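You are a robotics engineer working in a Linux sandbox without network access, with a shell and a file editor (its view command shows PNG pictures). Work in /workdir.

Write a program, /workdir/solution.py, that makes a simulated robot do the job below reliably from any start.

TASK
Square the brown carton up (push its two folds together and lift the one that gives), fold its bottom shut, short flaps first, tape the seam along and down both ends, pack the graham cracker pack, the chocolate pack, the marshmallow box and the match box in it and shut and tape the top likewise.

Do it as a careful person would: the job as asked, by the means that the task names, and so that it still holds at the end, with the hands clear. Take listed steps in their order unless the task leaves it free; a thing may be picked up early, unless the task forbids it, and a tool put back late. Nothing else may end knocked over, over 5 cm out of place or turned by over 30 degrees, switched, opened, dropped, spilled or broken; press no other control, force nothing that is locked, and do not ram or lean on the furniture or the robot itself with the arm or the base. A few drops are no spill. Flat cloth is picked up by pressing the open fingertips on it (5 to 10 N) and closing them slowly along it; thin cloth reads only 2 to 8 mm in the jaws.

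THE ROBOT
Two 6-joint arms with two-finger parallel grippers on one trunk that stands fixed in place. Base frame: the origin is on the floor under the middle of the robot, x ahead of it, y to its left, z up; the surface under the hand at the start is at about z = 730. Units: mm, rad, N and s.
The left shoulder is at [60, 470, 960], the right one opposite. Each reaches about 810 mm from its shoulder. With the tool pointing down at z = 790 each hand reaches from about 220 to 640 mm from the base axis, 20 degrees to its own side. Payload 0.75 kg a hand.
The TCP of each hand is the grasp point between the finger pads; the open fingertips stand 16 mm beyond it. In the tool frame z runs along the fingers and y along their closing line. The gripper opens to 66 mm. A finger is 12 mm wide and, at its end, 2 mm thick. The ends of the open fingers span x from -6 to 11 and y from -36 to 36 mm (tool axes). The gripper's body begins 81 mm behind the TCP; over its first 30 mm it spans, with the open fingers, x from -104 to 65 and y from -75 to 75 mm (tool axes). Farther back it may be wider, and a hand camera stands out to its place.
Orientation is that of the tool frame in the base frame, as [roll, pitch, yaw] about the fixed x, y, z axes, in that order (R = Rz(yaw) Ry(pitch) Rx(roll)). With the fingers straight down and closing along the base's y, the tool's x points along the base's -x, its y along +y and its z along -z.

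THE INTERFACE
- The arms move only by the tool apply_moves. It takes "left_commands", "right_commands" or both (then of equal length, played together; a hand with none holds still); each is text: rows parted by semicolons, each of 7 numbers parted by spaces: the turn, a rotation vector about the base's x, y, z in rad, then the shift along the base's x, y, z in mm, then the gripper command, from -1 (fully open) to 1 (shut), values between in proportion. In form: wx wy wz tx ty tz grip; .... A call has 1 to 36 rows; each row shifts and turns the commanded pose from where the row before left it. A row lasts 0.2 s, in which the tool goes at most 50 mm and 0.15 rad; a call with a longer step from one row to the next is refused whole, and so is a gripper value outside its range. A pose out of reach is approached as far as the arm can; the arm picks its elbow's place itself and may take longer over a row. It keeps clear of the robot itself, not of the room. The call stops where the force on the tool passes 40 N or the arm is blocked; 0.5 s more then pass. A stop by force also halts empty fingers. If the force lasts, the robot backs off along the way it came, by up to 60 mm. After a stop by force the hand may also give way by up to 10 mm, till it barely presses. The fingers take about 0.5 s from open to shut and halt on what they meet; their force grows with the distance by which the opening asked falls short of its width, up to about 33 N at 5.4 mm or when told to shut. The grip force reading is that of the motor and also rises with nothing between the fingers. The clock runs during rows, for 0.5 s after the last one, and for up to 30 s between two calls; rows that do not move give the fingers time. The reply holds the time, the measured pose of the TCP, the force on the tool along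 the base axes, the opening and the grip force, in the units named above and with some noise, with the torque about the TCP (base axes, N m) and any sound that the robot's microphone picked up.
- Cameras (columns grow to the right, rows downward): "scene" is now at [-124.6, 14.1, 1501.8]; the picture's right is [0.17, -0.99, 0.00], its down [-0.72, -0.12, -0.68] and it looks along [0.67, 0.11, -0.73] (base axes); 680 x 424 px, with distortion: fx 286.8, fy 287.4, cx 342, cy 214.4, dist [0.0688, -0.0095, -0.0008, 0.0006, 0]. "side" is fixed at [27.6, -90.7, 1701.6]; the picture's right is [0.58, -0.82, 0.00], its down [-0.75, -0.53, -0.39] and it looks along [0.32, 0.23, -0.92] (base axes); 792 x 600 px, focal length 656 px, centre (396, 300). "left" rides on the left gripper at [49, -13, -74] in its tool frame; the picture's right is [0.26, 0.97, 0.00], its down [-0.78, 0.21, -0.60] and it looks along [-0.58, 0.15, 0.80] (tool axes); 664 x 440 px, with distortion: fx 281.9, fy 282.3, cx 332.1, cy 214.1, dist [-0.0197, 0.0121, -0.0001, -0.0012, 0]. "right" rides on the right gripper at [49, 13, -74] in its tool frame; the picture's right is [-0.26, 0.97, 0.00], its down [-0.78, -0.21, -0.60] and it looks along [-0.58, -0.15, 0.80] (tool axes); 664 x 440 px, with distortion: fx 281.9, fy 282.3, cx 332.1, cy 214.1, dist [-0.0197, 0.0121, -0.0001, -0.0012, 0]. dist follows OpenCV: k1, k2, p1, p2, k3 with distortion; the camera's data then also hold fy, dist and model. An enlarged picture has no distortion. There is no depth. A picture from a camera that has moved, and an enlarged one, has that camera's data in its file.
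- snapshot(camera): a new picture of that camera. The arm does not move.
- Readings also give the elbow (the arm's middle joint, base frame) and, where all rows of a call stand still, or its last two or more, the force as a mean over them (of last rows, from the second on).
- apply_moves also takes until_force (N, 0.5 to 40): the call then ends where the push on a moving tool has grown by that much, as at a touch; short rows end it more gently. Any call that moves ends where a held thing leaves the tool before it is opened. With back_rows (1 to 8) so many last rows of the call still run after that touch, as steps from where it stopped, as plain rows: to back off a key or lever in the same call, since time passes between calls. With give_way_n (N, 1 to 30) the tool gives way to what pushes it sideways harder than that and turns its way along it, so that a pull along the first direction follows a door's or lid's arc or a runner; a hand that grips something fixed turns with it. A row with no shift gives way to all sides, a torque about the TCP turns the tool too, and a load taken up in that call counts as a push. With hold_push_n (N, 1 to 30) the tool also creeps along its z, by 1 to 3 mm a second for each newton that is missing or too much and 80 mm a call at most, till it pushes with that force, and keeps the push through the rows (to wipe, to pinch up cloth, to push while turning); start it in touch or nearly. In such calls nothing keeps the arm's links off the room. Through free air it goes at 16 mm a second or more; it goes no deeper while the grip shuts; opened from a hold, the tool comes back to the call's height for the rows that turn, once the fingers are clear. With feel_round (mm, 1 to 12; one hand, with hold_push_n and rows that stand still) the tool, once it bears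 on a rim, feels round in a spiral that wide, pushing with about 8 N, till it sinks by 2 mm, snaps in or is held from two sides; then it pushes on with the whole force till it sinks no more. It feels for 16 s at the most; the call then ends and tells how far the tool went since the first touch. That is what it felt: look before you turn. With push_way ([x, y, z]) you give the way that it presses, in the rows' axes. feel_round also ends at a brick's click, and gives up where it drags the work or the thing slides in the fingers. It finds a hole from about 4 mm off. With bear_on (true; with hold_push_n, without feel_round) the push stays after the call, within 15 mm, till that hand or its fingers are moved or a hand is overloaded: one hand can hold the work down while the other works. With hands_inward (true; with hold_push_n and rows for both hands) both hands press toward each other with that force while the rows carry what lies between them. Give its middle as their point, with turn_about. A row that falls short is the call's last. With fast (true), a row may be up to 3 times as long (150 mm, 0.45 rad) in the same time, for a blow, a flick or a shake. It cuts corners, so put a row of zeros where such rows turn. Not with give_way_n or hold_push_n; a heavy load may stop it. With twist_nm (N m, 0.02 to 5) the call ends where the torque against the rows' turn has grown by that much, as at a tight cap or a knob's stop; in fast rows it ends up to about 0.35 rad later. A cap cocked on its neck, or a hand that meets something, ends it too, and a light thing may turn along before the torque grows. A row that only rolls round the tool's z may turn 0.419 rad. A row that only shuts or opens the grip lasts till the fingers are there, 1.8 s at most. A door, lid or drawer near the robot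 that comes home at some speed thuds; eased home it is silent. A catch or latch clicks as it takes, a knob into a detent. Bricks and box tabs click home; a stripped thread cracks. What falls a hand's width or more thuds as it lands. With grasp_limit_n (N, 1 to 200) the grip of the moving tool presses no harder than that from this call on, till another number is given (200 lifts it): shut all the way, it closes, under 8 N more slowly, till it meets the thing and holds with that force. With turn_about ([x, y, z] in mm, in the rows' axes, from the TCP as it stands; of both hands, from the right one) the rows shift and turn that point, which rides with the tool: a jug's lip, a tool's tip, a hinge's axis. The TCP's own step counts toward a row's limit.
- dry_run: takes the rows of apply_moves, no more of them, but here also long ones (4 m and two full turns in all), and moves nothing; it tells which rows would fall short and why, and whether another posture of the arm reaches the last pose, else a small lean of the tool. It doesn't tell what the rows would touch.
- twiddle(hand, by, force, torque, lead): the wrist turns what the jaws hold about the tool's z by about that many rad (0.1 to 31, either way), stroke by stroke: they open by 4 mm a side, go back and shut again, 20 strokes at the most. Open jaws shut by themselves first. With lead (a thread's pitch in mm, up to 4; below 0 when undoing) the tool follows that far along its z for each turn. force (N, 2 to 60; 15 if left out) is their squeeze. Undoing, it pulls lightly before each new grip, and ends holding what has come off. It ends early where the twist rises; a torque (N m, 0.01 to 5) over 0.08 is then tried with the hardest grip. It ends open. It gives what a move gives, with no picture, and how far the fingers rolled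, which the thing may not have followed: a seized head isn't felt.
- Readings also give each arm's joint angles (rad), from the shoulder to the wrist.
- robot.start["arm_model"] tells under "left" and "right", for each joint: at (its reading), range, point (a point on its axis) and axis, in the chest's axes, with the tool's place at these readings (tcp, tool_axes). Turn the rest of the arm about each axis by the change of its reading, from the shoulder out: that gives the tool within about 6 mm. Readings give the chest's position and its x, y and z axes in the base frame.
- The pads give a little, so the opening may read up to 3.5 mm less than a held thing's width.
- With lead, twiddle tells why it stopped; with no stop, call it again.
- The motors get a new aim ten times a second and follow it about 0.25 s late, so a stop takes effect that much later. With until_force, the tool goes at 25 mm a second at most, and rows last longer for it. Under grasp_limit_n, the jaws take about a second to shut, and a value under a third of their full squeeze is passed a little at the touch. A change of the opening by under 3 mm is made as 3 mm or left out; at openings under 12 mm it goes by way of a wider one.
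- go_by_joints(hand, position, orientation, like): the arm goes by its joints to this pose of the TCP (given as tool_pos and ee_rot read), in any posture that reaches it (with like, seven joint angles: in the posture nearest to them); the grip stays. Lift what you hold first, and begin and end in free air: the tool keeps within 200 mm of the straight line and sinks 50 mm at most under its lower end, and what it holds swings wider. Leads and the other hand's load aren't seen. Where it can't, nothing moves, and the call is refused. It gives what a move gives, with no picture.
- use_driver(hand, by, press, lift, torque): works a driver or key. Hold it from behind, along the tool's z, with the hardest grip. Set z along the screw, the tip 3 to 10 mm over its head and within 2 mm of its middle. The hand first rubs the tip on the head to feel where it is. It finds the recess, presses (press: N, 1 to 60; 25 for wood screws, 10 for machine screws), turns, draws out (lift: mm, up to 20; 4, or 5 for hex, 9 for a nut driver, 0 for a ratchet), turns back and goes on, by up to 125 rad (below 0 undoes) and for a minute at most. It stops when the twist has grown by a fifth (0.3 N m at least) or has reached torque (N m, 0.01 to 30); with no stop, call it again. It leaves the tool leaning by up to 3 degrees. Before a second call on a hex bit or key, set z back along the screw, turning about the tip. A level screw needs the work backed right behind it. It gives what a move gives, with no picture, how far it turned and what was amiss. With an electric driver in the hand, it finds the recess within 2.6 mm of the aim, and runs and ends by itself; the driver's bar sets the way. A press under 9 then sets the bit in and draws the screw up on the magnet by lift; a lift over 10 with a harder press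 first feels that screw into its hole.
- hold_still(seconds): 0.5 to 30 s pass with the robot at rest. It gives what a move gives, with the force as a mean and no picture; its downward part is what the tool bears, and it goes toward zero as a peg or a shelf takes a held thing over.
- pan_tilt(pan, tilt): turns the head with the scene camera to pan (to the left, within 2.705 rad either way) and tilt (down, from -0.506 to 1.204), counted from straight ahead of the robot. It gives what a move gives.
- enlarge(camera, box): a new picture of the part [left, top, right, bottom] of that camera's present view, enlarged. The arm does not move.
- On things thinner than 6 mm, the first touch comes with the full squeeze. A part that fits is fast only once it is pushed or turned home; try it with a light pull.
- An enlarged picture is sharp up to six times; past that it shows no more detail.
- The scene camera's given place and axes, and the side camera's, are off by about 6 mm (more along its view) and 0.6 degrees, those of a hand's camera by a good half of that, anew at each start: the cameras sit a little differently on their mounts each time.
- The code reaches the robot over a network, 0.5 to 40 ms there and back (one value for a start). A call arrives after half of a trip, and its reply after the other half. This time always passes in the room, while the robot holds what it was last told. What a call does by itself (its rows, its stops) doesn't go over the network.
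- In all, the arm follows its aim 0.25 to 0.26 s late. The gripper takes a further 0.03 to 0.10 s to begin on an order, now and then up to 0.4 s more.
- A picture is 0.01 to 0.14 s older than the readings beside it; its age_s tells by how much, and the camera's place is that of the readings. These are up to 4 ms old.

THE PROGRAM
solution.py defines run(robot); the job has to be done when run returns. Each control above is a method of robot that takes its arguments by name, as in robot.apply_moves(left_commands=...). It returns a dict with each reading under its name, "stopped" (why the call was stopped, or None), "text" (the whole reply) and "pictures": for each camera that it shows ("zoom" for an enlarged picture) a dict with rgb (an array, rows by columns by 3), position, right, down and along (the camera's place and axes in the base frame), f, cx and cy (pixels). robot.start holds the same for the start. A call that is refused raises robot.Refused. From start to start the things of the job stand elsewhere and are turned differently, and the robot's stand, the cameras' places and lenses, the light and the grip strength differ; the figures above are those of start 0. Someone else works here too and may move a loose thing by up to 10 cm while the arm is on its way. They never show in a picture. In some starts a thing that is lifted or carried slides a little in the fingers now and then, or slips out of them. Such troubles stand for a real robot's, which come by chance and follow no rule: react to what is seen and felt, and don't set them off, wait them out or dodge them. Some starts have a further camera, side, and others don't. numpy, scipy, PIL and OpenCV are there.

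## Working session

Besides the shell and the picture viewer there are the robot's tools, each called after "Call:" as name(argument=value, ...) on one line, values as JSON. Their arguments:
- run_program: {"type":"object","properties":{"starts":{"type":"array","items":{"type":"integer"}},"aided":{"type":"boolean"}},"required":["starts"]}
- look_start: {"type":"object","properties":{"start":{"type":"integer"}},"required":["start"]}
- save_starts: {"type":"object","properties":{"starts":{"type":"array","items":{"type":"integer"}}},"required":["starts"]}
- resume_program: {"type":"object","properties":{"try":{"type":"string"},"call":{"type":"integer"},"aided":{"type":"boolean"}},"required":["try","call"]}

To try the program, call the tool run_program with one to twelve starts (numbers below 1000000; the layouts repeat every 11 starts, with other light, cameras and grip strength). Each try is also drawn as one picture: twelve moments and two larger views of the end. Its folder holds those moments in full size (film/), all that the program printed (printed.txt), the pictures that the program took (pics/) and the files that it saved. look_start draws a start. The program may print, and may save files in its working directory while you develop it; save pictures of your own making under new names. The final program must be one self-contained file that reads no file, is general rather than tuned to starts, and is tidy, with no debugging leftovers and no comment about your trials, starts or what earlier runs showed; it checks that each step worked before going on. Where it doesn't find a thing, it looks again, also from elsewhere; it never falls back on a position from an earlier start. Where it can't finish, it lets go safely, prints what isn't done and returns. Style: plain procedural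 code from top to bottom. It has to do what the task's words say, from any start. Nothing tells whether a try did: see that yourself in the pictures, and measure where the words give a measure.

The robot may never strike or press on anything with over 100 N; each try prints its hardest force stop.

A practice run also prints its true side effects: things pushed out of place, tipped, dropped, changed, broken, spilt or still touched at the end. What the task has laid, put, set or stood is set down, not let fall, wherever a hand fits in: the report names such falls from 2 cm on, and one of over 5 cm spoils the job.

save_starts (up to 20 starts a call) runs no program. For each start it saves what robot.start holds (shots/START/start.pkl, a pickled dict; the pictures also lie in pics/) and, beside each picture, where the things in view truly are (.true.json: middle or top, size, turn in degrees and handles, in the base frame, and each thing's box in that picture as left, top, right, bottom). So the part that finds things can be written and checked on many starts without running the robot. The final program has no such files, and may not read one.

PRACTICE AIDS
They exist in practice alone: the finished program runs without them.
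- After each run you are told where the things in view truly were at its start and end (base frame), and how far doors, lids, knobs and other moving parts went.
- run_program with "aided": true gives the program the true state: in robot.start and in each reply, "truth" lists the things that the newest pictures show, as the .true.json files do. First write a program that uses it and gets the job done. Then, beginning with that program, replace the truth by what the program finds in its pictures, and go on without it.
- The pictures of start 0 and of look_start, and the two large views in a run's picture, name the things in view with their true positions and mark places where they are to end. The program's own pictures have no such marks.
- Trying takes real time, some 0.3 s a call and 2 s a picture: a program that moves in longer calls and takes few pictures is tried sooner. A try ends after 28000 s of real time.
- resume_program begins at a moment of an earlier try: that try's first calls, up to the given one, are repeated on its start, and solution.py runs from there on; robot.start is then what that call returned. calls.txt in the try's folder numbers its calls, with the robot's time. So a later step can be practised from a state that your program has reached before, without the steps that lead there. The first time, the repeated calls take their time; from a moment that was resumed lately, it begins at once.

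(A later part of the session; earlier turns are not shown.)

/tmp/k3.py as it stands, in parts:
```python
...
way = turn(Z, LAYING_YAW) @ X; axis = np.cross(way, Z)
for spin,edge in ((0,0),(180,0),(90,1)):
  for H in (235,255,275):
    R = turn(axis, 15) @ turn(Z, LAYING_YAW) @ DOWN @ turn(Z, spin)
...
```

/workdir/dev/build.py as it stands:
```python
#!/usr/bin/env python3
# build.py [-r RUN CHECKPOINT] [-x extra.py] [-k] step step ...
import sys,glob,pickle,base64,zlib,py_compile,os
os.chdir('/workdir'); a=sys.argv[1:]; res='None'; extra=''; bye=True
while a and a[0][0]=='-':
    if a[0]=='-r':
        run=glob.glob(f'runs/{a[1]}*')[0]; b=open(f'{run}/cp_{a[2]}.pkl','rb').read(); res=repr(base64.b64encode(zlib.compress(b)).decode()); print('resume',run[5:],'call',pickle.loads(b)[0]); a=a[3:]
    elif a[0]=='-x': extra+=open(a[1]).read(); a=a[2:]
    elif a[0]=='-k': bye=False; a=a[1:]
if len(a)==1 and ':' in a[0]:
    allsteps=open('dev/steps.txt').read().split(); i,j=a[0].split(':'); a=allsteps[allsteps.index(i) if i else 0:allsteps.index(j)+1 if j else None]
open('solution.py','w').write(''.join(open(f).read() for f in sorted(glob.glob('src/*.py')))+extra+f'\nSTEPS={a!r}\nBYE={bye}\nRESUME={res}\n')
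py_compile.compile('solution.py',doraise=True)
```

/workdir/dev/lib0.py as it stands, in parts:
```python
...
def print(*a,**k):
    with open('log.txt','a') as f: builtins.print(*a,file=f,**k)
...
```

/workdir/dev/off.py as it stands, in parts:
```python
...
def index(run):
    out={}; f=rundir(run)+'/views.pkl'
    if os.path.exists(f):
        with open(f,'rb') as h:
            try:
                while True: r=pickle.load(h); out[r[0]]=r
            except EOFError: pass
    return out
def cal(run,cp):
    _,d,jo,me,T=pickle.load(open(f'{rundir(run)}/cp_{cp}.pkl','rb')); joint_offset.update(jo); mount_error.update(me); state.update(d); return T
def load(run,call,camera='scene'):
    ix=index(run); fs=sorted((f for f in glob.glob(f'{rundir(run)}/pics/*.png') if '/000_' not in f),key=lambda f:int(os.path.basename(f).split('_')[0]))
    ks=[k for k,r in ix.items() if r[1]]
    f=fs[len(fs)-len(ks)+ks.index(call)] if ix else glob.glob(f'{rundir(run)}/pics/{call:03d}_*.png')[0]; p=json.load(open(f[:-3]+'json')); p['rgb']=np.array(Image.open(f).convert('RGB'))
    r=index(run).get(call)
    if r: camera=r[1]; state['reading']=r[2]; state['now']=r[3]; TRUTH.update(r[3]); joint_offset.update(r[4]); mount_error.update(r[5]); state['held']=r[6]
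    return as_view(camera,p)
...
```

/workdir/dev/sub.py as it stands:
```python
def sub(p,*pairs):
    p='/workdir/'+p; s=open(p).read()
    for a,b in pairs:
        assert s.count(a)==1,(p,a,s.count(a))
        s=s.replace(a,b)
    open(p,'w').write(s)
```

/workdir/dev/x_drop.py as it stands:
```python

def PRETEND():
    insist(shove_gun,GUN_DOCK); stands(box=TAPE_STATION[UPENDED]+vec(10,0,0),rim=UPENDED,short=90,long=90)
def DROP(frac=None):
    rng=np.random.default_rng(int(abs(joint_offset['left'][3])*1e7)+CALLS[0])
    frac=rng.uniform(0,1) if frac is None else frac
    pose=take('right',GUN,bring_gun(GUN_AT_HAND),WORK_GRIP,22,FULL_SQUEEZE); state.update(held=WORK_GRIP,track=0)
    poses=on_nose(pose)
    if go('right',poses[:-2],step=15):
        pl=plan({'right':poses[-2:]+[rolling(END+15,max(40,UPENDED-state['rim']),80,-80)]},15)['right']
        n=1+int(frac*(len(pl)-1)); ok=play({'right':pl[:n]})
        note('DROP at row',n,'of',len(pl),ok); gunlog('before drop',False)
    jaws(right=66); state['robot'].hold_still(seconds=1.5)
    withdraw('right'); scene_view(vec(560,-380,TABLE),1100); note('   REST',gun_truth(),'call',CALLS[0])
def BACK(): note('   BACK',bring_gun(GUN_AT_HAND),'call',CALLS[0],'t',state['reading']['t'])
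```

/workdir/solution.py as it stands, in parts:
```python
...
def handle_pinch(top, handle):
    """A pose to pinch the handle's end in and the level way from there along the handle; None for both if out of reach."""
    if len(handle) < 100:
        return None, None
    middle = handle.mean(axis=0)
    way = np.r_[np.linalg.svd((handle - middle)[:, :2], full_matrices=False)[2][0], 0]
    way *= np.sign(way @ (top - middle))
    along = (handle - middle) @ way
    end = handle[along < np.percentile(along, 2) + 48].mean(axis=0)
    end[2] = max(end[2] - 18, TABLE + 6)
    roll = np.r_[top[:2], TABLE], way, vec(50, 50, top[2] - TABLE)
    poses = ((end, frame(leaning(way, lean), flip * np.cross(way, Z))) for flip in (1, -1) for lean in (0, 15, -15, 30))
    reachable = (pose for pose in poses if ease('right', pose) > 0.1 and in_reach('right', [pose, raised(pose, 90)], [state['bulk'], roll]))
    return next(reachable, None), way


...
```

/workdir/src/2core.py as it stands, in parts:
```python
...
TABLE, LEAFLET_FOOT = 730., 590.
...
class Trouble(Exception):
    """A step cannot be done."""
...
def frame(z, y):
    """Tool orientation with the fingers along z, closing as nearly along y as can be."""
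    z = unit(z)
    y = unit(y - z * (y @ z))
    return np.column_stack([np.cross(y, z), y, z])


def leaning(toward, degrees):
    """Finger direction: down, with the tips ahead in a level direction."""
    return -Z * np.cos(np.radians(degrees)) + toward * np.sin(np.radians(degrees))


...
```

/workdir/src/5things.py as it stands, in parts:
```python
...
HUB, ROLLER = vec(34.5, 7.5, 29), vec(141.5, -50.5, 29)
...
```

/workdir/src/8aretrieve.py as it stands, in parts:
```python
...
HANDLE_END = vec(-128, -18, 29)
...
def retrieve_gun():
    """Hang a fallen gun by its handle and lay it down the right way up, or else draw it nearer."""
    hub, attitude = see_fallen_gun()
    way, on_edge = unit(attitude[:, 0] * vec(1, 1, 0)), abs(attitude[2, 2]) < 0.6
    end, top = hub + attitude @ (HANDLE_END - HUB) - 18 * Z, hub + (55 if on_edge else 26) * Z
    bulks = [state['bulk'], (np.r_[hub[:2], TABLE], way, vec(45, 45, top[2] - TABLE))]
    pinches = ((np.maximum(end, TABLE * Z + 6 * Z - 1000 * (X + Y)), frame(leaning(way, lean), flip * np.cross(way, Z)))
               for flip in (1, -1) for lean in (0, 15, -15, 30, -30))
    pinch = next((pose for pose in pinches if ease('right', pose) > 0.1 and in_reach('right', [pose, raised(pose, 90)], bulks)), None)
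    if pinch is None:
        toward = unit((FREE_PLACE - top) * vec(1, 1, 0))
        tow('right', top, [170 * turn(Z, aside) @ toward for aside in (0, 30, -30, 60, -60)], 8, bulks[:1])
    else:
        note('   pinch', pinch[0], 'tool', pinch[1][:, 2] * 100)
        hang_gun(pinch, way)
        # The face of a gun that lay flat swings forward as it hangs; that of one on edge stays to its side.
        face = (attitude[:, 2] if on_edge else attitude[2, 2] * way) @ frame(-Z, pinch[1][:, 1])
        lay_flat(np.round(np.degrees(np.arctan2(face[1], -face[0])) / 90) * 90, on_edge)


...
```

```bash
cd /workdir; python3 - <<'E'
import sys; sys.path.insert(0,'dev')
from sub import sub
sub('src/8aretrieve.py',("""    end, top = hub + attitude @ (HANDLE_END - HUB) - 18 * Z, hub + (55 if on_edge else 26) * Z
""","""    end, top = hub + attitude @ (HANDLE_END - HUB), hub + (55 if on_edge else 26) * Z
    end[2] = max(end[2] - 18, TABLE + 6)
"""),("""((np.maximum(end, TABLE * Z + 6 * Z - 1000 * (X + Y)), frame(leaning(way, lean), flip * np.cross(way, Z)))
               for flip""","""((end, frame(leaning(way, lean), flip * np.cross(way, Z))) for flip"""))
E
sed -i 's/((0,0),(180,0),(90,1))/((0,0),(180,0),(-180,0),(90,1),(-90,1))/; s/for H in (235,255,275)/for H in (255,)/' /tmp/k3.py; sed -n '1,/^# pinch/p' /tmp/k3.py > /tmp/k4.py; python3 -W ignore /tmp/k4.py
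python3 dev/build.py -x dev/x_drop.py survey PRETEND DROP BACK 'DROP()' 'BACK()' 'DROP(*[])' 'BACK(*[])'
```

```text
0 255 [ 0.11  0.22  1.38  0.22  1.4  -0.99] nose [ 524.99 -339.42  730.  ] end [ 406.61 -562.06  784.67] margin 0.47 low 55
180 255 [0.11 0.22 1.38 0.22 1.4  2.15] nose [ 524.99 -339.42  730.  ] end [ 406.61 -562.06  784.67] margin 0.64 low 50
-180 255 [0.11 0.22 1.38 0.22 1.4  2.15] nose [ 524.99 -339.42  730.  ] end [ 406.61 -562.06  784.67] margin 0.64 low 50
90 255 [0.11 0.22 1.38 0.22 1.4  0.58] nose [ 524.99 -339.42  730.  ] end [ 412.08 -551.77  823.44] margin 0.50 low 48
-90 255 fail [ 0.11  0.22  1.38  0.22  1.4  -2.56]
```

```bash
cd /workdir; python3 - <<'E'
import sys; sys.path.insert(0,'dev')
from sub import sub
sub('src/8aretrieve.py',("""    pinches = ((end, frame(leaning(way, lean), flip * np.cross(way, Z))) for flip in (1, -1) for lean in (0, 15, -15, 30, -30))
""","""    closings = [attitude[:, 2]] if on_edge else [attitude[:, 1], -attitude[:, 1]]
    pinches = ((end, frame(leaning(way, lean), closing)) for closing in closings for lean in (0, 15, -15, 30, -30))
"""),("""        # The face of a gun that lay flat swings forward as it hangs; that of one on edge stays to its side.
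        face = (attitude[:, 2] if on_edge else attitude[2, 2] * way) @ frame(-Z, pinch[1][:, 1])
        lay_flat(np.round(np.degrees(np.arctan2(face[1], -face[0])) / 90) * 90, on_edge)
""","""        lay_flat(90 if on_edge else 180 * (attitude[2, 2] * way @ pinch[1][:, 0] > 0), on_edge)
"""))
E
python3 dev/build.py -x dev/x_drop.py survey PRETEND DROP BACK 'DROP()' 'BACK()' 'DROP(*[])' 'BACK(*[])'
cat > /tmp/v4.py <<'E'
exec(open('/workdir/dev/off.py').read())
for d in sorted(glob.glob('runs/109_*'),key=lambda s:int(s.split('start')[1])):
    r=d[5:]; ix=index(r); ks=[k for k,x in ix.items() if x[1]]
    cal(r,'DROP')
    ks=ks[:-1]
    k0=max(i for i,k in enumerate(ks) if ix[k][1]=='scene')
    vs=[load(r,k) for k in ks[k0:]]
    it=iter(vs[2:])
    looks=lambda *a:[None]+vs[:2]
    view_from=lambda *a:next(it,None)
    def hang_gun(*a): pass
    def lay_flat(*a): print('  lay',a)
    def jaws(**k): raise Trouble('ok')
    print(r)
    try: retrieve_gun()
    except Trouble as e: print('  ',e)
E
python3 -W ignore /tmp/v4.py
```

```text
109_start0
   fit [8.8 7.1 8.3 8.2 6.9 7. ] [ 606.9 -249.2  757.4  466.4   -1.6    1.5] ([621.0, -286.0, 759.0], 102.0, 0, [657.0, -374.0, 759.0]) call 0
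   fit [7.2 5.7 6.1 5.9 4.4 5.2] [ 614.3 -245.4  756.   102.7   -0.3    1. ] ([621.0, -286.0, 759.0], 102.0, 0, [657.0, -374.0, 759.0]) call 0
   slide [-109.6 -129.9    0. ] [ 0.4  0.4 -0.8]
   ok
109_start1
   fit [5.8 4.4 5.9 7.6 7.7 5. ] [ 456.2 -197.7  789.2  152.6   48.8  -90.3] ([474.0, -208.0, 825.0], 152.0, 91, [519.0, -233.0, 905.0]) call 0
   fit [4.1 4.2 4.6 5.6 5.9 4.3] [ 456.4 -197.   786.2  150.7   50.   -90.7] ([474.0, -208.0, 825.0], 152.0, 91, [519.0, -233.0, 905.0]) call 0
   pinch [ 530.2 -238.9  909.1] tool [  -0.    0. -100.]
  lay (90, np.True_)
109_start3
   fit [5.4 7.7 6.2 5.9 5.2 5.1] [ 657.3 -293.3  753.4  244.5   -3.6  177.3] ([693.0, -256.0, 757.0], -111.0, 175, [743.0, -175.0, 751.0]) call 0
   fit [3.8 5.8 4.  3.9 2.5 3.5] [ 659.  -291.   755.8 -112.2   -3.   179.7] ([693.0, -256.0, 757.0], -111.0, 175, [743.0, -175.0, 751.0]) call 0
   slide [-138.4  -98.7    0. ] [ 0.5  0.3 -0.8]
   ok
109_start4
   fit [4.6 4.5 8.2 8.2 4.7 5.2] [ 593.8 -342.   787.8 -180.1  -23.1  -93.6] ([625.0, -341.0, 779.0], 176.0, 90, [718.0, -347.0, 762.0]) call 0
   fit [5.5 5.4 8.3 8.2 4.2 6.2] [ 594.9 -338.7  787.5  176.7  -23.   -89. ] ([625.0, -341.0, 779.0], 176.0, 90, [718.0, -347.0, 762.0]) call 0
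   slide [-139.3  -97.4    0. ] [ 0.5  0.3 -0.8]
   ok
109_start5
   fit [7.6 5.4 5.6 5.6 5.8 6.5] [ 562.6 -169.8  759.3 -109.4    2.9    2.2] ([568.0, -123.0, 769.0], -110.0, 2, [584.0, -29.0, 772.0]) call 0
   fit [6.6 4.1 4.5 4.3 3.9 4. ] [ 555.7 -168.4  759.2 -111.1    4.9   -0.9] ([568.0, -123.0, 769.0], -110.0, 2, [584.0, -29.0, 772.0]) call 0
   slide [  25.8 -168.     0. ] [-0.1  0.6 -0.8]
   ok
109_start6
   fit [4.6 5.  7.1 7.1 5.8 6.5] [ 547.1 -269.7  781.7 -193.2   10.6  -90.5] ([577.0, -278.0, 807.0], 169.0, 90, [653.0, -293.0, 863.0]) call 0
   fit [3.3 3.5 5.  4.9 5.  3.6] [ 551.2 -273.7  780.8 -190.5   18.3  -91.8] ([577.0, -278.0, 807.0], 169.0, 90, [653.0, -293.0, 863.0]) call 0
   pinch [ 694.9 -301.   838.1] tool [ 49.2  -9.1 -86.6]
  lay (90, np.True_)
109_start7
   fit [9.5 6.3 7.9 7.9 6.9 6.9] [ 589.7 -253.   765.2  172.3   -1.    -1.3] ([630.0, -250.0, 762.0], 173.0, 3, [725.0, -244.0, 758.0]) call 0
   fit [8.4 6.3 6.7 6.9 4.5 5.9] [ 593.  -253.   760.4 -186.3   -0.9   -1.6] ([630.0, -250.0, 762.0], 173.0, 3, [725.0, -244.0, 758.0]) call 0
   slide [-103.3 -135.     0. ] [ 0.3  0.5 -0.8]
   ok
109_start8
   fit [2.7 3.2 4.8 4.8 2.5 2.6] [ 608.1 -221.   786.1 -100.9  -20.3  -92.3] ([617.0, -184.0, 779.0], -103.0, 90, [637.0, -93.0, 762.0]) call 0
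   fit [4.6 4.4 7.1 6.9 3.3 5. ] [ 600.8 -224.1  783.2 -104.4  -19.9  -91.3] ([617.0, -184.0, 779.0], -103.0, 90, [637.0, -93.0, 762.0]) call 0
   slide [ -97.3 -139.4    0. ] [ 0.3  0.5 -0.8]
   ok
109_start9
   fit [5.  4.5 6.7 6.7 3.2 4.9] [ 592.6 -236.4  783.5  -52.2  -23.9  -89.3] ([565.0, -210.0, 779.0], -53.0, 90, [508.0, -135.0, 762.0]) call 0
   fit [4.6 4.2 5.3 5.2 3.2 4.8] [ 589.4 -238.   784.4  -53.3  -24.9  -90.8] ([565.0, -210.0, 779.0], -53.0, 90, [508.0, -135.0, 762.0]) call 0
   slide [ -96.5 -139.9    0. ] [ 0.3  0.5 -0.8]
   ok
109_start10
   fit [6.3 8.6 6.7 6.4 4.9 6.6] [ 659.4 -400.5  756.6  221.6   -2.6  178.8] ([697.0, -393.0, 758.0], -139.0, 174, [779.0, -346.0, 751.0]) call 0
   fit [4.9 6.6 4.5 4.5 2.7 4.6] [ 665.2 -403.7  754.  -136.9   -2.8  179.5] ([697.0, -393.0, 758.0], -139.0, 174, [779.0, -346.0, 751.0]) call 0
   slide [-167.6  -28.2    0. ] [ 0.6  0.1 -0.8]
   ok
```

Call:
run_program(starts=[0,1,3,4,5,6,7,8,9,10], aided=true)

```text
start 0: the program ran to its end; ended at 919 s after 601 calls; force stops 0; side effects: none; picture: runs/110_start0/film.png
truly, at the start (base frame, mm): brown carton middle [384.0, -29.0, 732.0], turned -94.0 degrees; graham cracker pack middle [295.0, 337.0, 750.0], turned -72.0 degrees; brown carton inside top [340.0, -26.0, 813.0], turned -94.0 degrees; chocolate pack middle [383.0, 172.0, 743.0], turned -79.0 degrees; marshmallow box middle [476.0, 308.0, 751.0], turned -150.0 degrees; match box middle [539.0, 140.0, 743.0], turned 140.0 degrees; brown carton back wall middle [373.0, -188.0, 741.0], turned to 178.0 degrees (shut 90.0, open 0.0); brown carton back top flap middle [464.0, -195.0, 741.0], turned to 0.0 degrees (shut 90.0, open 0.0); brown carton left wall middle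 [386.0, 6.0, 738.0], turned to 2.0 degrees (shut 90.0, open 0.0); brown carton front top flap middle [475.0, -35.0, 732.0], turned to 0.0 degrees (shut 90.0, open 0.0); brown carton left top flap middle [474.0, 0.0, 738.0], turned to 0.0 degrees (shut 90.0, open 0.0); brown carton back bottom flap middle [282.0, -182.0, 741.0], turned to 0.0 degrees (shut 90.0, open 0.0); brown carton front bottom flap middle [293.0, -23.0, 732.0], turned to 0.0 degrees (shut 90.0, open 0.0); brown carton left bottom flap middle [299.0, 12.0, 738.0], turned to 0.0 degrees (shut 90.0, open 0.0); leaflet middle [728.0, -8.0, 863.0], turned -90.0 degrees; red tape gun middle [476.0, -451.0, 759.0], turned 14.0 degrees
truly, at the end (base frame, mm): brown carton middle [437.0, -29.0, 732.0], turned -167.0 degrees; graham cracker pack middle [295.0, 337.0, 750.0], turned -72.0 degrees; brown carton inside top [427.0, 15.0, 813.0], turned -167.0 degrees; chocolate pack middle [384.0, 172.0, 743.0], turned -79.0 degrees; marshmallow box middle [476.0, 308.0, 751.0], turned -150.0 degrees; match box middle [539.0, 140.0, 743.0], turned 140.0 degrees
truly, parts that move: brown carton back wall turns from 90 (shut) to 0 (open) degrees: 178 at the start, 178 to 178 on the way, 178 at the end; brown carton back top flap turns from 90 (shut) to 0 (open) degrees: 0 at the start, -0.8 to 0 on the way, -0.5 at the end; brown carton left wall turns from 90 (shut) to 0 (open) degrees: 2 at the start, 2 to 2 on the way, 2 at the end; brown carton front top flap turns from 90 (shut) to 0 (open) degrees: 0 at the start, 0 to 1 on the way, 1 at the end; brown carton left top flap turns from 90 (shut) to 0 (open) degrees: 0 at the start, -0.9 to 0 on the way, -0.9 at the end; brown carton back bottom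 flap turns from 90 (shut) to 0 (open) degrees: 0 at the start, -0.2 to 0 on the way, -0.2 at the end; brown carton front bottom flap turns from 90 (shut) to 0 (open) degrees: 0 at the start, -0.7 to 0.1 on the way, 0.1 at the end; brown carton left bottom flap turns from 90 (shut) to 0 (open) degrees: 0 at the start, 0 to 1 on the way, 0.3 at the end
Going after the tape gun, as the tape gun is not in sight.
Going after the tape gun, as the tape gun does not come down.
Going after the tape gun, as the tape gun is not in sight.
Going after the tape gun, as the tape gun is not in sight.
Going after the tape gun, as the tape gun is not in sight.
Going after the tape gun, as the tape gun is not in sight.
Going after the tape gun, as the tape gun is not in sight.
Going after the tape gun, as the tape gun is not in sight.
Going after the tape gun, as the tape gun is not in sight.

start 1: the program ran to its end; ended at 683 s after 439 calls; force stops 0; side effects: none; picture: runs/110_start1/film.png
truly, at the start (base frame, mm): brown carton middle [377.0, 23.0, 732.0], turned -57.0 degrees; graham cracker pack middle [358.0, 307.0, 750.0], turned 100.0 degrees; brown carton inside top [339.0, -1.0, 813.0], turned -57.0 degrees; chocolate pack middle [549.0, 248.0, 743.0], turned -86.0 degrees; marshmallow box middle [448.0, 300.0, 751.0], turned -83.0 degrees; match box middle [658.0, 205.0, 743.0], turned 140.0 degrees; brown carton left bottom flap middle [284.0, 5.0, 738.0], turned to 0.0 degrees (shut 90.0, open 0.0); brown carton front bottom flap middle [300.0, -26.0, 732.0], turned to 0.0 degrees (shut 90.0, open 0.0); brown carton left wall middle [358.0, 53.0, 738.0], turned to 2.0 degrees (shut 90.0, open 0.0); brown carton back bottom flap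 middle [387.0, -161.0, 741.0], turned to 0.0 degrees (shut 90.0, open 0.0); brown carton back wall middle [463.0, -111.0, 741.0], turned to 178.0 degrees (shut 90.0, open 0.0); brown carton left top flap middle [431.0, 100.0, 738.0], turned to 0.0 degrees (shut 90.0, open 0.0); brown carton front top flap middle [453.0, 73.0, 732.0], turned to 0.0 degrees (shut 90.0, open 0.0); brown carton back top flap middle [540.0, -62.0, 741.0], turned to 0.0 degrees (shut 90.0, open 0.0); red tape gun middle [410.0, -370.0, 759.0], turned 13.0 degrees
truly, at the end (base frame, mm): brown carton middle [397.0, 55.0, 732.0], turned -67.0 degrees; graham cracker pack middle [358.0, 307.0, 750.0], turned 100.0 degrees; brown carton inside top [356.0, 37.0, 814.0], turned -67.0 degrees; chocolate pack middle [549.0, 248.0, 743.0], turned -86.0 degrees; marshmallow box middle [448.0, 300.0, 751.0], turned -83.0 degrees; match box middle [658.0, 205.0, 743.0], turned 140.0 degrees
truly, parts that move: brown carton left bottom flap turns from 90 (shut) to 0 (open) degrees: 0 at the start, 0 to 0 on the way, 0 at the end; brown carton front bottom flap turns from 90 (shut) to 0 (open) degrees: 0 at the start, 0 to 0 on the way, 0 at the end; brown carton left wall turns from 90 (shut) to 0 (open) degrees: 2 at the start, 2 to 2 on the way, 2 at the end; brown carton back bottom flap turns from 90 (shut) to 0 (open) degrees: 0 at the start, -0.7 to 0 on the way, -0.7 at the end; brown carton back wall turns from 90 (shut) to 0 (open) degrees: 178 at the start, 178 to 178 on the way, 178 at the end; brown carton left top flap turns from 90 (shut) to 0 (open) degrees: 0 at the start, 0 to 0 on the way, 0 at the end; brown carton front top flap turns from 90 (shut) to 0 (open) degrees: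 0 at the start, -0.3 to 0 on the way, -0.3 at the end; brown carton back top flap turns from 90 (shut) to 0 (open) degrees: 0 at the start, -1.2 to 0 on the way, -1.2 at the end
Going after the tape gun, as the tape gun is not in sight.
Going after the tape gun, as the tape gun is not in sight.
Going after the tape gun, as the tape gun is not in sight.
Going after the tape gun, as the tape gun is not in sight.
Going after the tape gun, as the tape gun is not in sight.
Going after the tape gun, as the tape gun is not in sight.
Going after the tape gun, as the tape gun is not in sight.

start 3: the program ran to its end; ended at 536 s after 361 calls; force stops 0; side effects: none; picture: runs/110_start3/film.png
truly, at the start (base frame, mm): brown carton middle [389.0, -9.0, 732.0], turned -66.0 degrees; graham cracker pack middle [323.0, 296.0, 750.0], turned -99.0 degrees; brown carton inside top [348.0, -27.0, 813.0], turned -66.0 degrees; chocolate pack middle [413.0, 215.0, 743.0], turned -90.0 degrees; marshmallow box middle [534.0, 270.0, 751.0], turned -111.0 degrees; match box middle [585.0, 124.0, 743.0], turned 83.0 degrees; brown carton left bottom flap middle [295.0, -12.0, 738.0], turned to 0.0 degrees (shut 90.0, open 0.0); brown carton front bottom flap middle [305.0, -46.0, 732.0], turned to 0.0 degrees (shut 90.0, open 0.0); brown carton left wall middle [374.0, 23.0, 738.0], turned to 2.0 degrees (shut 90.0, open 0.0); brown carton back bottom flap middle [371.0, -192.0, 741.0], turned to 0.0 degrees (shut 90.0, open 0.0); brown carton back wall middle [454.0, -155.0, 741.0], turned to 178.0 degrees (shut 90.0, open 0.0); brown carton left top flap middle [454.0, 59.0, 738.0], turned to 0.0 degrees (shut 90.0, open 0.0); brown carton front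 top flap middle [472.0, 29.0, 732.0], turned to 0.0 degrees (shut 90.0, open 0.0); brown carton back top flap middle [538.0, -117.0, 741.0], turned to 0.0 degrees (shut 90.0, open 0.0); red tape gun middle [582.0, -378.0, 759.0], turned 32.0 degrees
truly, at the end (base frame, mm): brown carton middle [388.0, -4.0, 732.0], turned -68.0 degrees; graham cracker pack middle [323.0, 296.0, 750.0], turned -99.0 degrees; brown carton inside top [346.0, -21.0, 813.0], turned -68.0 degrees; chocolate pack middle [413.0, 215.0, 743.0], turned -90.0 degrees; marshmallow box middle [534.0, 270.0, 751.0], turned -111.0 degrees; match box middle [585.0, 124.0, 743.0], turned 83.0 degrees; red tape gun middle [522.0, -419.0, 759.0], turned -40.0 degrees
truly, parts that move: brown carton left bottom flap turns from 90 (shut) to 0 (open) degrees: 0 at the start, -0.5 to 0.1 on the way, -0.5 at the end; brown carton front bottom flap turns from 90 (shut) to 0 (open) degrees: 0 at the start, 0 to 0.8 on the way, 0.8 at the end; brown carton left wall turns from 90 (shut) to 0 (open) degrees: 2 at the start, 2 to 2 on the way, 2 at the end; brown carton back bottom flap turns from 90 (shut) to 0 (open) degrees: 0 at the start, 0 to 0.2 on the way, 0.1 at the end; brown carton back wall turns from 90 (shut) to 0 (open) degrees: 178 at the start, 178 to 178 on the way, 178 at the end; brown carton left top flap turns from 90 (shut) to 0 (open) degrees: 0 at the start, -0.2 to 0 on the way, -0.2 at the end; brown carton front top flap turns from 90 (shut) to 0 (open) degrees: 0 at the start, 0 to 0.5 on the way, 0.3 at the end; brown carton back top flap turns from 90 (shut) to 0 (open) degrees: 0 at the start, -0.9 to 0.4 on the way, -0.5 at the end
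Going after the tape gun, as the tape gun is not in sight.
Going after the tape gun, as a pose is out of reach.
Going after the tape gun, as the tape gun is not in sight.
Going after the tape gun, as the tape gun does not come down.

start 4: the program ran to its end; ended at 694 s after 460 calls; force stops 0; side effects: none; picture: runs/110_start4/film.png
truly, at the start (base frame, mm): brown carton middle [400.0, -4.0, 732.0], turned -88.0 degrees; graham cracker pack middle [306.0, 280.0, 750.0], turned -117.0 degrees; brown carton inside top [355.0, -5.0, 813.0], turned -88.0 degrees; chocolate pack middle [407.0, 206.0, 743.0], turned -97.0 degrees; marshmallow box middle [530.0, 290.0, 751.0], turned 20.0 degrees; match box middle [576.0, 170.0, 743.0], turned 37.0 degrees; brown carton left bottom flap middle [311.0, 28.0, 738.0], turned to 0.0 degrees (shut 90.0, open 0.0); brown carton front bottom flap middle [309.0, -7.0, 732.0], turned to 0.0 degrees (shut 90.0, open 0.0); brown carton left wall middle [399.0, 31.0, 738.0], turned to 2.0 degrees (shut 90.0, open 0.0); brown carton back bottom flap middle [315.0, -167.0, 741.0], turned to 0.0 degrees (shut 90.0, open 0.0); brown carton back wall middle [406.0, -163.0, 741.0], turned to 178.0 degrees (shut 90.0, open 0.0); brown carton left top flap middle [486.0, 35.0, 738.0], turned to 0.0 degrees (shut 90.0, open 0.0); brown carton front top flap middle [491.0, 0.0, 732.0], turned to 0.0 degrees (shut 90.0, open 0.0); brown carton back top flap middle [498.0, -160.0, 741.0], turned to 0.0 degrees (shut 90.0, open 0.0)
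truly, at the end (base frame, mm): brown carton middle [391.0, 16.0, 732.0], turned -91.0 degrees; graham cracker pack middle [306.0, 280.0, 750.0], turned -117.0 degrees; brown carton inside top [347.0, 17.0, 813.0], turned -91.0 degrees; chocolate pack middle [407.0, 206.0, 743.0], turned -97.0 degrees; marshmallow box middle [530.0, 290.0, 751.0], turned 20.0 degrees; match box middle [576.0, 170.0, 743.0], turned 37.0 degrees; red tape gun middle [505.0, -421.0, 759.0], turned -39.0 degrees
truly, parts that move: brown carton left bottom flap turns from 90 (shut) to 0 (open) degrees: 0 at the start, 0 to 0 on the way, 0 at the end; brown carton front bottom flap turns from 90 (shut) to 0 (open) degrees: 0 at the start, 0 to 0.2 on the way, 0.2 at the end; brown carton left wall turns from 90 (shut) to 0 (open) degrees: 2 at the start, 2 to 2 on the way, 2 at the end; brown carton back bottom flap turns from 90 (shut) to 0 (open) degrees: 0 at the start, -0.8 to 0.2 on the way, -0.4 at the end; brown carton back wall turns from 90 (shut) to 0 (open) degrees: 178 at the start, 178 to 178 on the way, 178 at the end; brown carton left top flap turns from 90 (shut) to 0 (open) degrees: 0 at the start, 0 to 0.4 on the way, 0.4 at the end; brown carton front top flap turns from 90 (shut) to 0 (open) degrees: 0 at the start, 0 to 0.4 on the way, -0 at the end; brown carton back top flap turns from 90 (shut) to 0 (open) degrees: 0 at the start, 0 to 0.4 on the way, 0.4 at the end
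Going after the tape gun, as the tape gun is not in sight.
Going after the tape gun, as the right hand was stopped on its way.
Going after the tape gun, as the tape gun is not in sight.
Going after the tape gun, as the tape gun is not in sight.
Going after the tape gun, as the tape gun does not come down.
Going after the tape gun, as the tape gun is not in sight.
Going after the tape gun, as the tape gun does not come down.

start 5: the program ran to its end; ended at 599 s after 414 calls; force stops 0; side effects: none; picture: runs/110_start5/film.png
truly, at the start (base frame, mm): brown carton middle [420.0, 32.0, 732.0], turned -80.0 degrees; graham cracker pack middle [233.0, 279.0, 750.0], turned -79.0 degrees; brown carton inside top [376.0, 24.0, 813.0], turned -80.0 degrees; chocolate pack middle [334.0, 307.0, 743.0], turned -88.0 degrees; marshmallow box middle [490.0, 386.0, 751.0], turned -136.0 degrees; match box middle [454.0, 224.0, 743.0], turned 7.0 degrees; brown carton front bottom flap middle [330.0, 15.0, 732.0], turned to 0.0 degrees (shut 90.0, open 0.0); brown carton left bottom flap middle [328.0, 51.0, 738.0], turned to 0.0 degrees (shut 90.0, open 0.0); brown carton back bottom flap middle [359.0, -142.0, 741.0], turned to 0.0 degrees (shut 90.0, open 0.0); brown carton left wall middle [414.0, 66.0, 738.0], turned to 2.0 degrees (shut 90.0, open 0.0); brown carton back wall middle [449.0, -125.0, 741.0], turned to 178.0 degrees (shut 90.0, open 0.0); brown carton left top flap middle [500.0, 82.0, 738.0], turned to 0.0 degrees (shut 90.0, open 0.0); brown carton front top flap middle [510.0, 49.0, 732.0], turned to 0.0 degrees (shut 90.0, open 0.0); brown carton back top flap middle [539.0, -109.0, 741.0], turned to 0.0 degrees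 (shut 90.0, open 0.0)
truly, at the end (base frame, mm): brown carton middle [401.0, 49.0, 732.0], turned -79.0 degrees; graham cracker pack middle [233.0, 279.0, 750.0], turned -79.0 degrees; brown carton inside top [357.0, 40.0, 814.0], turned -79.0 degrees; chocolate pack middle [334.0, 307.0, 743.0], turned -88.0 degrees; marshmallow box middle [490.0, 386.0, 751.0], turned -136.0 degrees; match box middle [454.0, 224.0, 743.0], turned 7.0 degrees; red tape gun middle [508.0, -412.0, 759.0], turned -41.0 degrees
truly, parts that move: brown carton front bottom flap turns from 90 (shut) to 0 (open) degrees: 0 at the start, 0 to 0.1 on the way, 0 at the end; brown carton left bottom flap turns from 90 (shut) to 0 (open) degrees: 0 at the start, 0 to 0.3 on the way, 0.3 at the end; brown carton back bottom flap turns from 90 (shut) to 0 (open) degrees: 0 at the start, 0 to 0.3 on the way, 0.3 at the end; brown carton left wall turns from 90 (shut) to 0 (open) degrees: 2 at the start, 2 to 2 on the way, 2 at the end; brown carton back wall turns from 90 (shut) to 0 (open) degrees: 178 at the start, 178 to 178 on the way, 178 at the end; brown carton left top flap turns from 90 (shut) to 0 (open) degrees: 0 at the start, 0 to 0.5 on the way, 0.5 at the end; brown carton front top flap turns from 90 (shut) to 0 (open) degrees: 0 at the start, -0.1 to 0 on the way, -0.1 at the end; brown carton back top flap turns from 90 (shut) to 0 (open) degrees: 0 at the start, 0 to 0.6 on the way, 0.5 at the end
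Going after the tape gun, as the tape gun is not in sight.
Going after the tape gun, as the tape gun does not come down.
Going after the tape gun, as a thing is not where it was.
Going after the tape gun, as the tape gun does not come down.

start 6: the program ran to its end; ended at 964 s after 629 calls; force stops 3, the hardest at 42 N; side effects: none; picture: runs/110_start6/film.png
truly, at the start (base frame, mm): brown carton middle [388.0, 40.0, 732.0], turned -88.0 degrees; graham cracker pack middle [253.0, 255.0, 750.0], turned -87.0 degrees; brown carton inside top [344.0, 39.0, 813.0], turned -88.0 degrees; chocolate pack middle [344.0, 247.0, 743.0], turned -94.0 degrees; marshmallow box middle [470.0, 338.0, 751.0], turned -94.0 degrees; match box middle [576.0, 254.0, 743.0], turned 98.0 degrees; brown carton back bottom flap middle [302.0, -122.0, 741.0], turned to 0.0 degrees (shut 90.0, open 0.0); brown carton front bottom flap middle [297.0, 38.0, 732.0], turned to 0.0 degrees (shut 90.0, open 0.0); brown carton left bottom flap middle [300.0, 73.0, 738.0], turned to 0.0 degrees (shut 90.0, open 0.0); brown carton back wall middle [393.0, -120.0, 741.0], turned to 178.0 degrees (shut 90.0, open 0.0); brown carton left wall middle [387.0, 75.0, 738.0], turned to 2.0 degrees (shut 90.0, open 0.0); brown carton back top flap middle [484.0, -117.0, 741.0], turned to 0.0 degrees (shut 90.0, open 0.0); brown carton front top flap middle [480.0, 43.0, 732.0], turned to 0.0 degrees (shut 90.0, open 0.0); brown carton left top flap middle [475.0, 78.0, 738.0], turned to 0.0 degrees (shut 90.0, open 0.0); red tape gun middle [417.0, -351.0, 759.0], turned 33.0 degrees
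truly, at the end (base frame, mm): brown carton middle [388.0, 43.0, 732.0], turned -90.0 degrees; graham cracker pack middle [253.0, 255.0, 750.0], turned -87.0 degrees; brown carton inside top [344.0, 42.0, 813.0], turned -90.0 degrees; chocolate pack middle [344.0, 247.0, 743.0], turned -94.0 degrees; marshmallow box middle [470.0, 338.0, 751.0], turned -94.0 degrees; match box middle [576.0, 254.0, 743.0], turned 98.0 degrees; red tape gun middle [498.0, -427.0, 759.0], turned -37.0 degrees
truly, parts that move: brown carton back bottom flap turns from 90 (shut) to 0 (open) degrees: 0 at the start, -0.1 to 0 on the way, -0.1 at the end; brown carton front bottom flap turns from 90 (shut) to 0 (open) degrees: 0 at the start, 0 to 0.3 on the way, 0.3 at the end; brown carton left bottom flap turns from 90 (shut) to 0 (open) degrees: 0 at the start, 0 to 0.1 on the way, 0.1 at the end; brown carton back wall turns from 90 (shut) to 0 (open) degrees: 178 at the start, 178 to 178 on the way, 178 at the end; brown carton left wall turns from 90 (shut) to 0 (open) degrees: 2 at the start, 2 to 2 on the way, 2 at the end; brown carton back top flap turns from 90 (shut) to 0 (open) degrees: 0 at the start, 0 to 0.5 on the way, 0.4 at the end; brown carton front top flap turns from 90 (shut) to 0 (open) degrees: 0 at the start, 0 to 0.2 on the way, 0.2 at the end; brown carton left top flap turns from 90 (shut) to 0 (open) degrees: 0 at the start, 0 to 0.1 on the way, 0.1 at the end
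Going after the tape gun, as the tape gun is not in sight.
Going after the tape gun, as a thing is not where it was.
Going after the tape gun, as the tape gun is not in sight.
Going after the tape gun, as a pose is out of reach.
Going after the tape gun, as a pose is out of reach.
Going after the tape gun, as a pose is out of reach.
Going after the tape gun, as a pose is out of reach.
Going after the tape gun, as a pose is out of reach.

start 7: the program ran to its end; ended at 682 s after 441 calls; force stops 0; side effects: none; picture: runs/110_start7/film.png
truly, at the start (base frame, mm): brown carton middle [434.0, 16.0, 732.0], turned -99.0 degrees; graham cracker pack middle [288.0, 284.0, 750.0], turned -83.0 degrees; brown carton inside top [390.0, 23.0, 813.0], turned -99.0 degrees; chocolate pack middle [395.0, 224.0, 743.0], turned -94.0 degrees; marshmallow box middle [477.0, 292.0, 751.0], turned 84.0 degrees; match box middle [597.0, 215.0, 743.0], turned 84.0 degrees; brown carton back bottom flap middle [318.0, -127.0, 741.0], turned to 0.0 degrees (shut 90.0, open 0.0); brown carton front bottom flap middle [343.0, 31.0, 732.0], turned to 0.0 degrees (shut 90.0, open 0.0); brown carton left bottom flap middle [353.0, 65.0, 738.0], turned to 0.0 degrees (shut 90.0, open 0.0); brown carton right bottom flap middle [316.0, -162.0, 735.0], turned to -0.0 degrees (shut 90.0, open 0.0); brown carton back wall middle [408.0, -142.0, 741.0], turned to 178.0 degrees (shut 90.0, open 0.0); brown carton left wall middle [439.0, 51.0, 738.0], turned to 2.0 degrees (shut 90.0, open 0.0); brown carton left top flap middle [525.0, 37.0, 738.0], turned to 0.0 degrees (shut 90.0, open 0.0); brown carton back top flap middle [498.0, -156.0, 741.0], turned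 to 0.0 degrees (shut 90.0, open 0.0); brown carton front top flap middle [524.0, 2.0, 732.0], turned to 0.0 degrees (shut 90.0, open 0.0)
truly, at the end (base frame, mm): brown carton middle [420.0, 61.0, 749.0], turned -93.0 degrees; graham cracker pack middle [288.0, 284.0, 750.0], turned -83.0 degrees; brown carton inside top [375.0, 56.0, 831.0], turned -93.0 degrees; chocolate pack middle [395.0, 224.0, 743.0], turned -94.0 degrees; marshmallow box middle [477.0, 292.0, 751.0], turned 84.0 degrees; match box middle [597.0, 215.0, 743.0], turned 84.0 degrees
truly, parts that move: brown carton back bottom flap turns from 90 (shut) to 0 (open) degrees: 0 at the start, -0.2 to 0 on the way, -0.2 at the end; brown carton front bottom flap turns from 90 (shut) to 0 (open) degrees: 0 at the start, 0 to 0 on the way, 0 at the end; brown carton left bottom flap turns from 90 (shut) to 0 (open) degrees: 0 at the start, 0 to 0 on the way, 0 at the end; brown carton right bottom flap turns from 90 (shut) to 0 (open) degrees: -0 at the start, -0 to -0 on the way, -0 at the end; brown carton back wall turns from 90 (shut) to 0 (open) degrees: 178 at the start, 178 to 178 on the way, 178 at the end; brown carton left wall turns from 90 (shut) to 0 (open) degrees: 2 at the start, 2 to 2 on the way, 2 at the end; brown carton left top flap turns from 90 (shut) to 0 (open) degrees: 0 at the start, -0.1 to 0 on the way, -0.1 at the end; brown carton back top flap turns from 90 (shut) to 0 (open) degrees: 0 at the start, -1 to 0 on the way, -1 at the end
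Going after the tape gun, as the tape gun is not in sight.
Going after the tape gun, as the tape gun is not in sight.
Going after the tape gun, as the tape gun is not in sight.
Going after the tape gun, as the tape gun is not in sight.
Going after the tape gun, as the tape gun is not in sight.
Going after the tape gun, as the tape gun is not in sight.
Going after the tape gun, as the tape gun is not in sight.

start 8: the program ran to its end; ended at 757 s after 508 calls; force stops 0; side effects: none; picture: runs/110_start8/film.png
truly, at the start (base frame, mm): brown carton middle [370.0, 19.0, 732.0], turned -68.0 degrees; graham cracker pack middle [284.0, 259.0, 750.0], turned -86.0 degrees; brown carton inside top [329.0, 2.0, 813.0], turned -68.0 degrees; chocolate pack middle [372.0, 323.0, 743.0], turned -87.0 degrees; marshmallow box middle [504.0, 303.0, 751.0], turned -97.0 degrees; match box middle [601.0, 321.0, 743.0], turned -47.0 degrees; brown carton left bottom flap middle [276.0, 18.0, 738.0], turned to 0.0 degrees (shut 90.0, open 0.0); brown carton front bottom flap middle [286.0, -16.0, 732.0], turned to 0.0 degrees (shut 90.0, open 0.0); brown carton left top flap middle [438.0, 85.0, 738.0], turned to 0.0 degrees (shut 90.0, open 0.0); brown carton left wall middle [357.0, 51.0, 738.0], turned to 2.0 degrees (shut 90.0, open 0.0); brown carton back bottom flap middle [347.0, -164.0, 741.0], turned to 0.0 degrees (shut 90.0, open 0.0); brown carton back wall middle [431.0, -129.0, 741.0], turned to 178.0 degrees (shut 90.0, open 0.0); brown carton front top flap middle [455.0, 54.0, 732.0], turned to 0.0 degrees (shut 90.0, open 0.0); brown carton back top flap middle [516.0, -94.0, 741.0], turned to 0.0 degrees (shut 90.0, open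 0.0)
truly, at the end (base frame, mm): brown carton middle [364.0, 44.0, 732.0], turned -75.0 degrees; graham cracker pack middle [284.0, 259.0, 750.0], turned -86.0 degrees; brown carton inside top [321.0, 32.0, 814.0], turned -75.0 degrees; chocolate pack middle [372.0, 323.0, 743.0], turned -87.0 degrees; marshmallow box middle [504.0, 303.0, 751.0], turned -97.0 degrees; match box middle [601.0, 321.0, 743.0], turned -47.0 degrees; red tape gun middle [509.0, -423.0, 759.0], turned -39.0 degrees
truly, parts that move: brown carton left bottom flap turns from 90 (shut) to 0 (open) degrees: 0 at the start, -0.2 to 0 on the way, -0.2 at the end; brown carton front bottom flap turns from 90 (shut) to 0 (open) degrees: 0 at the start, 0 to 0.2 on the way, 0.2 at the end; brown carton left top flap turns from 90 (shut) to 0 (open) degrees: 0 at the start, -0.1 to 0 on the way, -0.1 at the end; brown carton left wall turns from 90 (shut) to 0 (open) degrees: 2 at the start, 2 to 2 on the way, 2 at the end; brown carton back bottom flap turns from 90 (shut) to 0 (open) degrees: 0 at the start, 0 to 0.3 on the way, 0.3 at the end; brown carton back wall turns from 90 (shut) to 0 (open) degrees: 178 at the start, 178 to 178 on the way, 178 at the end; brown carton front top flap turns from 90 (shut) to 0 (open) degrees: 0 at the start, 0 to 0.1 on the way, 0.1 at the end; brown carton back top flap turns from 90 (shut) to 0 (open) degrees: 0 at the start, 0 to 0.3 on the way, 0.3 at the end
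Going after the tape gun, as the tape gun is not in sight.
Going after the tape gun, as a pose is out of reach.
Going after the tape gun, as the tape gun is not in sight.
Going after the tape gun, as the tape gun is not in sight.
Going after the tape gun, as the tape gun is not in sight.
Going after the tape gun, as a pose is out of reach.
Going after the tape gun, as the tape gun is not in sight.
Going after the tape gun, as the tape gun does not come down.

start 9: the program ran to its end; ended at 688 s after 464 calls; force stops 0; side effects: none; picture: runs/110_start9/film.png
truly, at the start (base frame, mm): brown carton middle [338.0, 14.0, 732.0], turned -93.0 degrees; graham cracker pack middle [296.0, 313.0, 750.0], turned 79.0 degrees; brown carton inside top [294.0, 17.0, 813.0], turned -93.0 degrees; chocolate pack middle [377.0, 244.0, 743.0], turned -89.0 degrees; marshmallow box middle [545.0, 270.0, 751.0], turned -63.0 degrees; match box middle [540.0, 73.0, 743.0], turned 76.0 degrees; brown carton left bottom flap middle [253.0, 54.0, 738.0], turned to 0.0 degrees (shut 90.0, open 0.0); brown carton front bottom flap middle [247.0, 19.0, 732.0], turned to 0.0 degrees (shut 90.0, open 0.0); brown carton left wall middle [340.0, 49.0, 738.0], turned to 2.0 degrees (shut 90.0, open 0.0); brown carton back wall middle [329.0, -146.0, 741.0], turned to 178.0 degrees (shut 90.0, open 0.0); brown carton back bottom flap middle [238.0, -140.0, 741.0], turned to 0.0 degrees (shut 90.0, open 0.0); brown carton left top flap middle [428.0, 44.0, 738.0], turned to 0.0 degrees (shut 90.0, open 0.0); brown carton front top flap middle [430.0, 9.0, 732.0], turned to 0.0 degrees (shut 90.0, open 0.0); brown carton back top flap middle [420.0, -151.0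, 741.0], turned to 0.0 degrees (shut 90.0, open 0.0)
truly, at the end (base frame, mm): brown carton middle [338.0, 18.0, 732.0], turned -95.0 degrees; graham cracker pack middle [296.0, 313.0, 750.0], turned 79.0 degrees; brown carton inside top [294.0, 22.0, 814.0], turned -95.0 degrees; chocolate pack middle [377.0, 244.0, 743.0], turned -89.0 degrees; marshmallow box middle [545.0, 270.0, 751.0], turned -63.0 degrees; match box middle [540.0, 73.0, 743.0], turned 76.0 degrees; red tape gun middle [505.0, -443.0, 759.0], turned -33.0 degrees
truly, parts that move: brown carton left bottom flap turns from 90 (shut) to 0 (open) degrees: 0 at the start, 0 to 0.4 on the way, 0.4 at the end; brown carton front bottom flap turns from 90 (shut) to 0 (open) degrees: 0 at the start, 0 to 0 on the way, -0 at the end; brown carton left wall turns from 90 (shut) to 0 (open) degrees: 2 at the start, 2 to 2 on the way, 2 at the end; brown carton back wall turns from 90 (shut) to 0 (open) degrees: 178 at the start, 178 to 178 on the way, 178 at the end; brown carton back bottom flap turns from 90 (shut) to 0 (open) degrees: 0 at the start, 0 to 0.4 on the way, 0.4 at the end; brown carton left top flap turns from 90 (shut) to 0 (open) degrees: 0 at the start, 0 to 0.3 on the way, 0.3 at the end; brown carton front top flap turns from 90 (shut) to 0 (open) degrees: 0 at the start, 0 to 0 on the way, 0 at the end; brown carton back top flap turns from 90 (shut) to 0 (open) degrees: 0 at the start, 0 to 0.4 on the way, 0.2 at the end
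Going after the tape gun, as the tape gun is not in sight.
Going after the tape gun, as the tape gun is not in sight.
Going after the tape gun, as the tape gun does not come down.
Going after the tape gun, as the tape gun is not in sight.
Going after the tape gun, as the tape gun does not come down.
Going after the tape gun, as the tape gun is not in sight.

start 10: the program ran to its end; ended at 732 s after 468 calls; force stops 0; side effects: none; picture: runs/110_start10/film.png
truly, at the start (base frame, mm): brown carton middle [460.0, 10.0, 732.0], turned -90.0 degrees; graham cracker pack middle [320.0, 268.0, 750.0], turned 77.0 degrees; brown carton inside top [415.0, 10.0, 813.0], turned -90.0 degrees; chocolate pack middle [426.0, 298.0, 743.0], turned 97.0 degrees; marshmallow box middle [516.0, 245.0, 751.0], turned -89.0 degrees; match box middle [670.0, 260.0, 743.0], turned 36.0 degrees; brown carton front bottom flap middle [369.0, 10.0, 732.0], turned to 0.0 degrees (shut 90.0, open 0.0); brown carton left bottom flap middle [373.0, 45.0, 738.0], turned to 0.0 degrees (shut 90.0, open 0.0); brown carton back bottom flap middle [369.0, -150.0, 741.0], turned to 0.0 degrees (shut 90.0, open 0.0); brown carton left wall middle [460.0, 45.0, 738.0], turned to 2.0 degrees (shut 90.0, open 0.0); brown carton back wall middle [460.0, -150.0, 741.0], turned to 178.0 degrees (shut 90.0, open 0.0); brown carton right bottom flap middle [373.0, -185.0, 735.0], turned to -0.0 degrees (shut 90.0, open 0.0); brown carton left top flap middle [547.0, 45.0, 738.0], turned to 0.0 degrees (shut 90.0, open 0.0); brown carton front top flap middle [551.0, 10.0, 732.0], turned to 0.0 degrees (shut 90.0, open 0.0); brown carton back top flap middle [551.0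, -150.0, 741.0], turned to 0.0 degrees (shut 90.0, open 0.0)
truly, at the end (base frame, mm): brown carton middle [445.0, 25.0, 732.0], turned -81.0 degrees; graham cracker pack middle [320.0, 268.0, 750.0], turned 77.0 degrees; brown carton inside top [401.0, 19.0, 813.0], turned -81.0 degrees; chocolate pack middle [426.0, 298.0, 743.0], turned 97.0 degrees; marshmallow box middle [516.0, 245.0, 751.0], turned -89.0 degrees; match box middle [670.0, 260.0, 743.0], turned 36.0 degrees
truly, parts that move: brown carton front bottom flap turns from 90 (shut) to 0 (open) degrees: 0 at the start, 0 to 0 on the way, 0 at the end; brown carton left bottom flap turns from 90 (shut) to 0 (open) degrees: 0 at the start, 0 to 0 on the way, 0 at the end; brown carton back bottom flap turns from 90 (shut) to 0 (open) degrees: 0 at the start, 0 to 0 on the way, 0 at the end; brown carton left wall turns from 90 (shut) to 0 (open) degrees: 2 at the start, 2 to 2 on the way, 2 at the end; brown carton back wall turns from 90 (shut) to 0 (open) degrees: 178 at the start, 178 to 178 on the way, 178 at the end; brown carton right bottom flap turns from 90 (shut) to 0 (open) degrees: -0 at the start, -0 to -0 on the way, -0 at the end; brown carton left top flap turns from 90 (shut) to 0 (open) degrees: 0 at the start, 0 to 0 on the way, 0 at the end; brown carton front top flap turns from 90 (shut) to 0 (open) degrees: 0 at the start, 0 to 0 on the way, 0 at the end
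Going after the tape gun, as the tape gun is not in sight.
Going after the tape gun, as the tape gun is not in sight.
Going after the tape gun, as the tape gun is not in sight.
Going after the tape gun, as the tape gun is not in sight.
Going after the tape gun, as the tape gun is not in sight.
Going after the tape gun, as the tape gun is not in sight.
Going after the tape gun, as the tape gun is not in sight.
```

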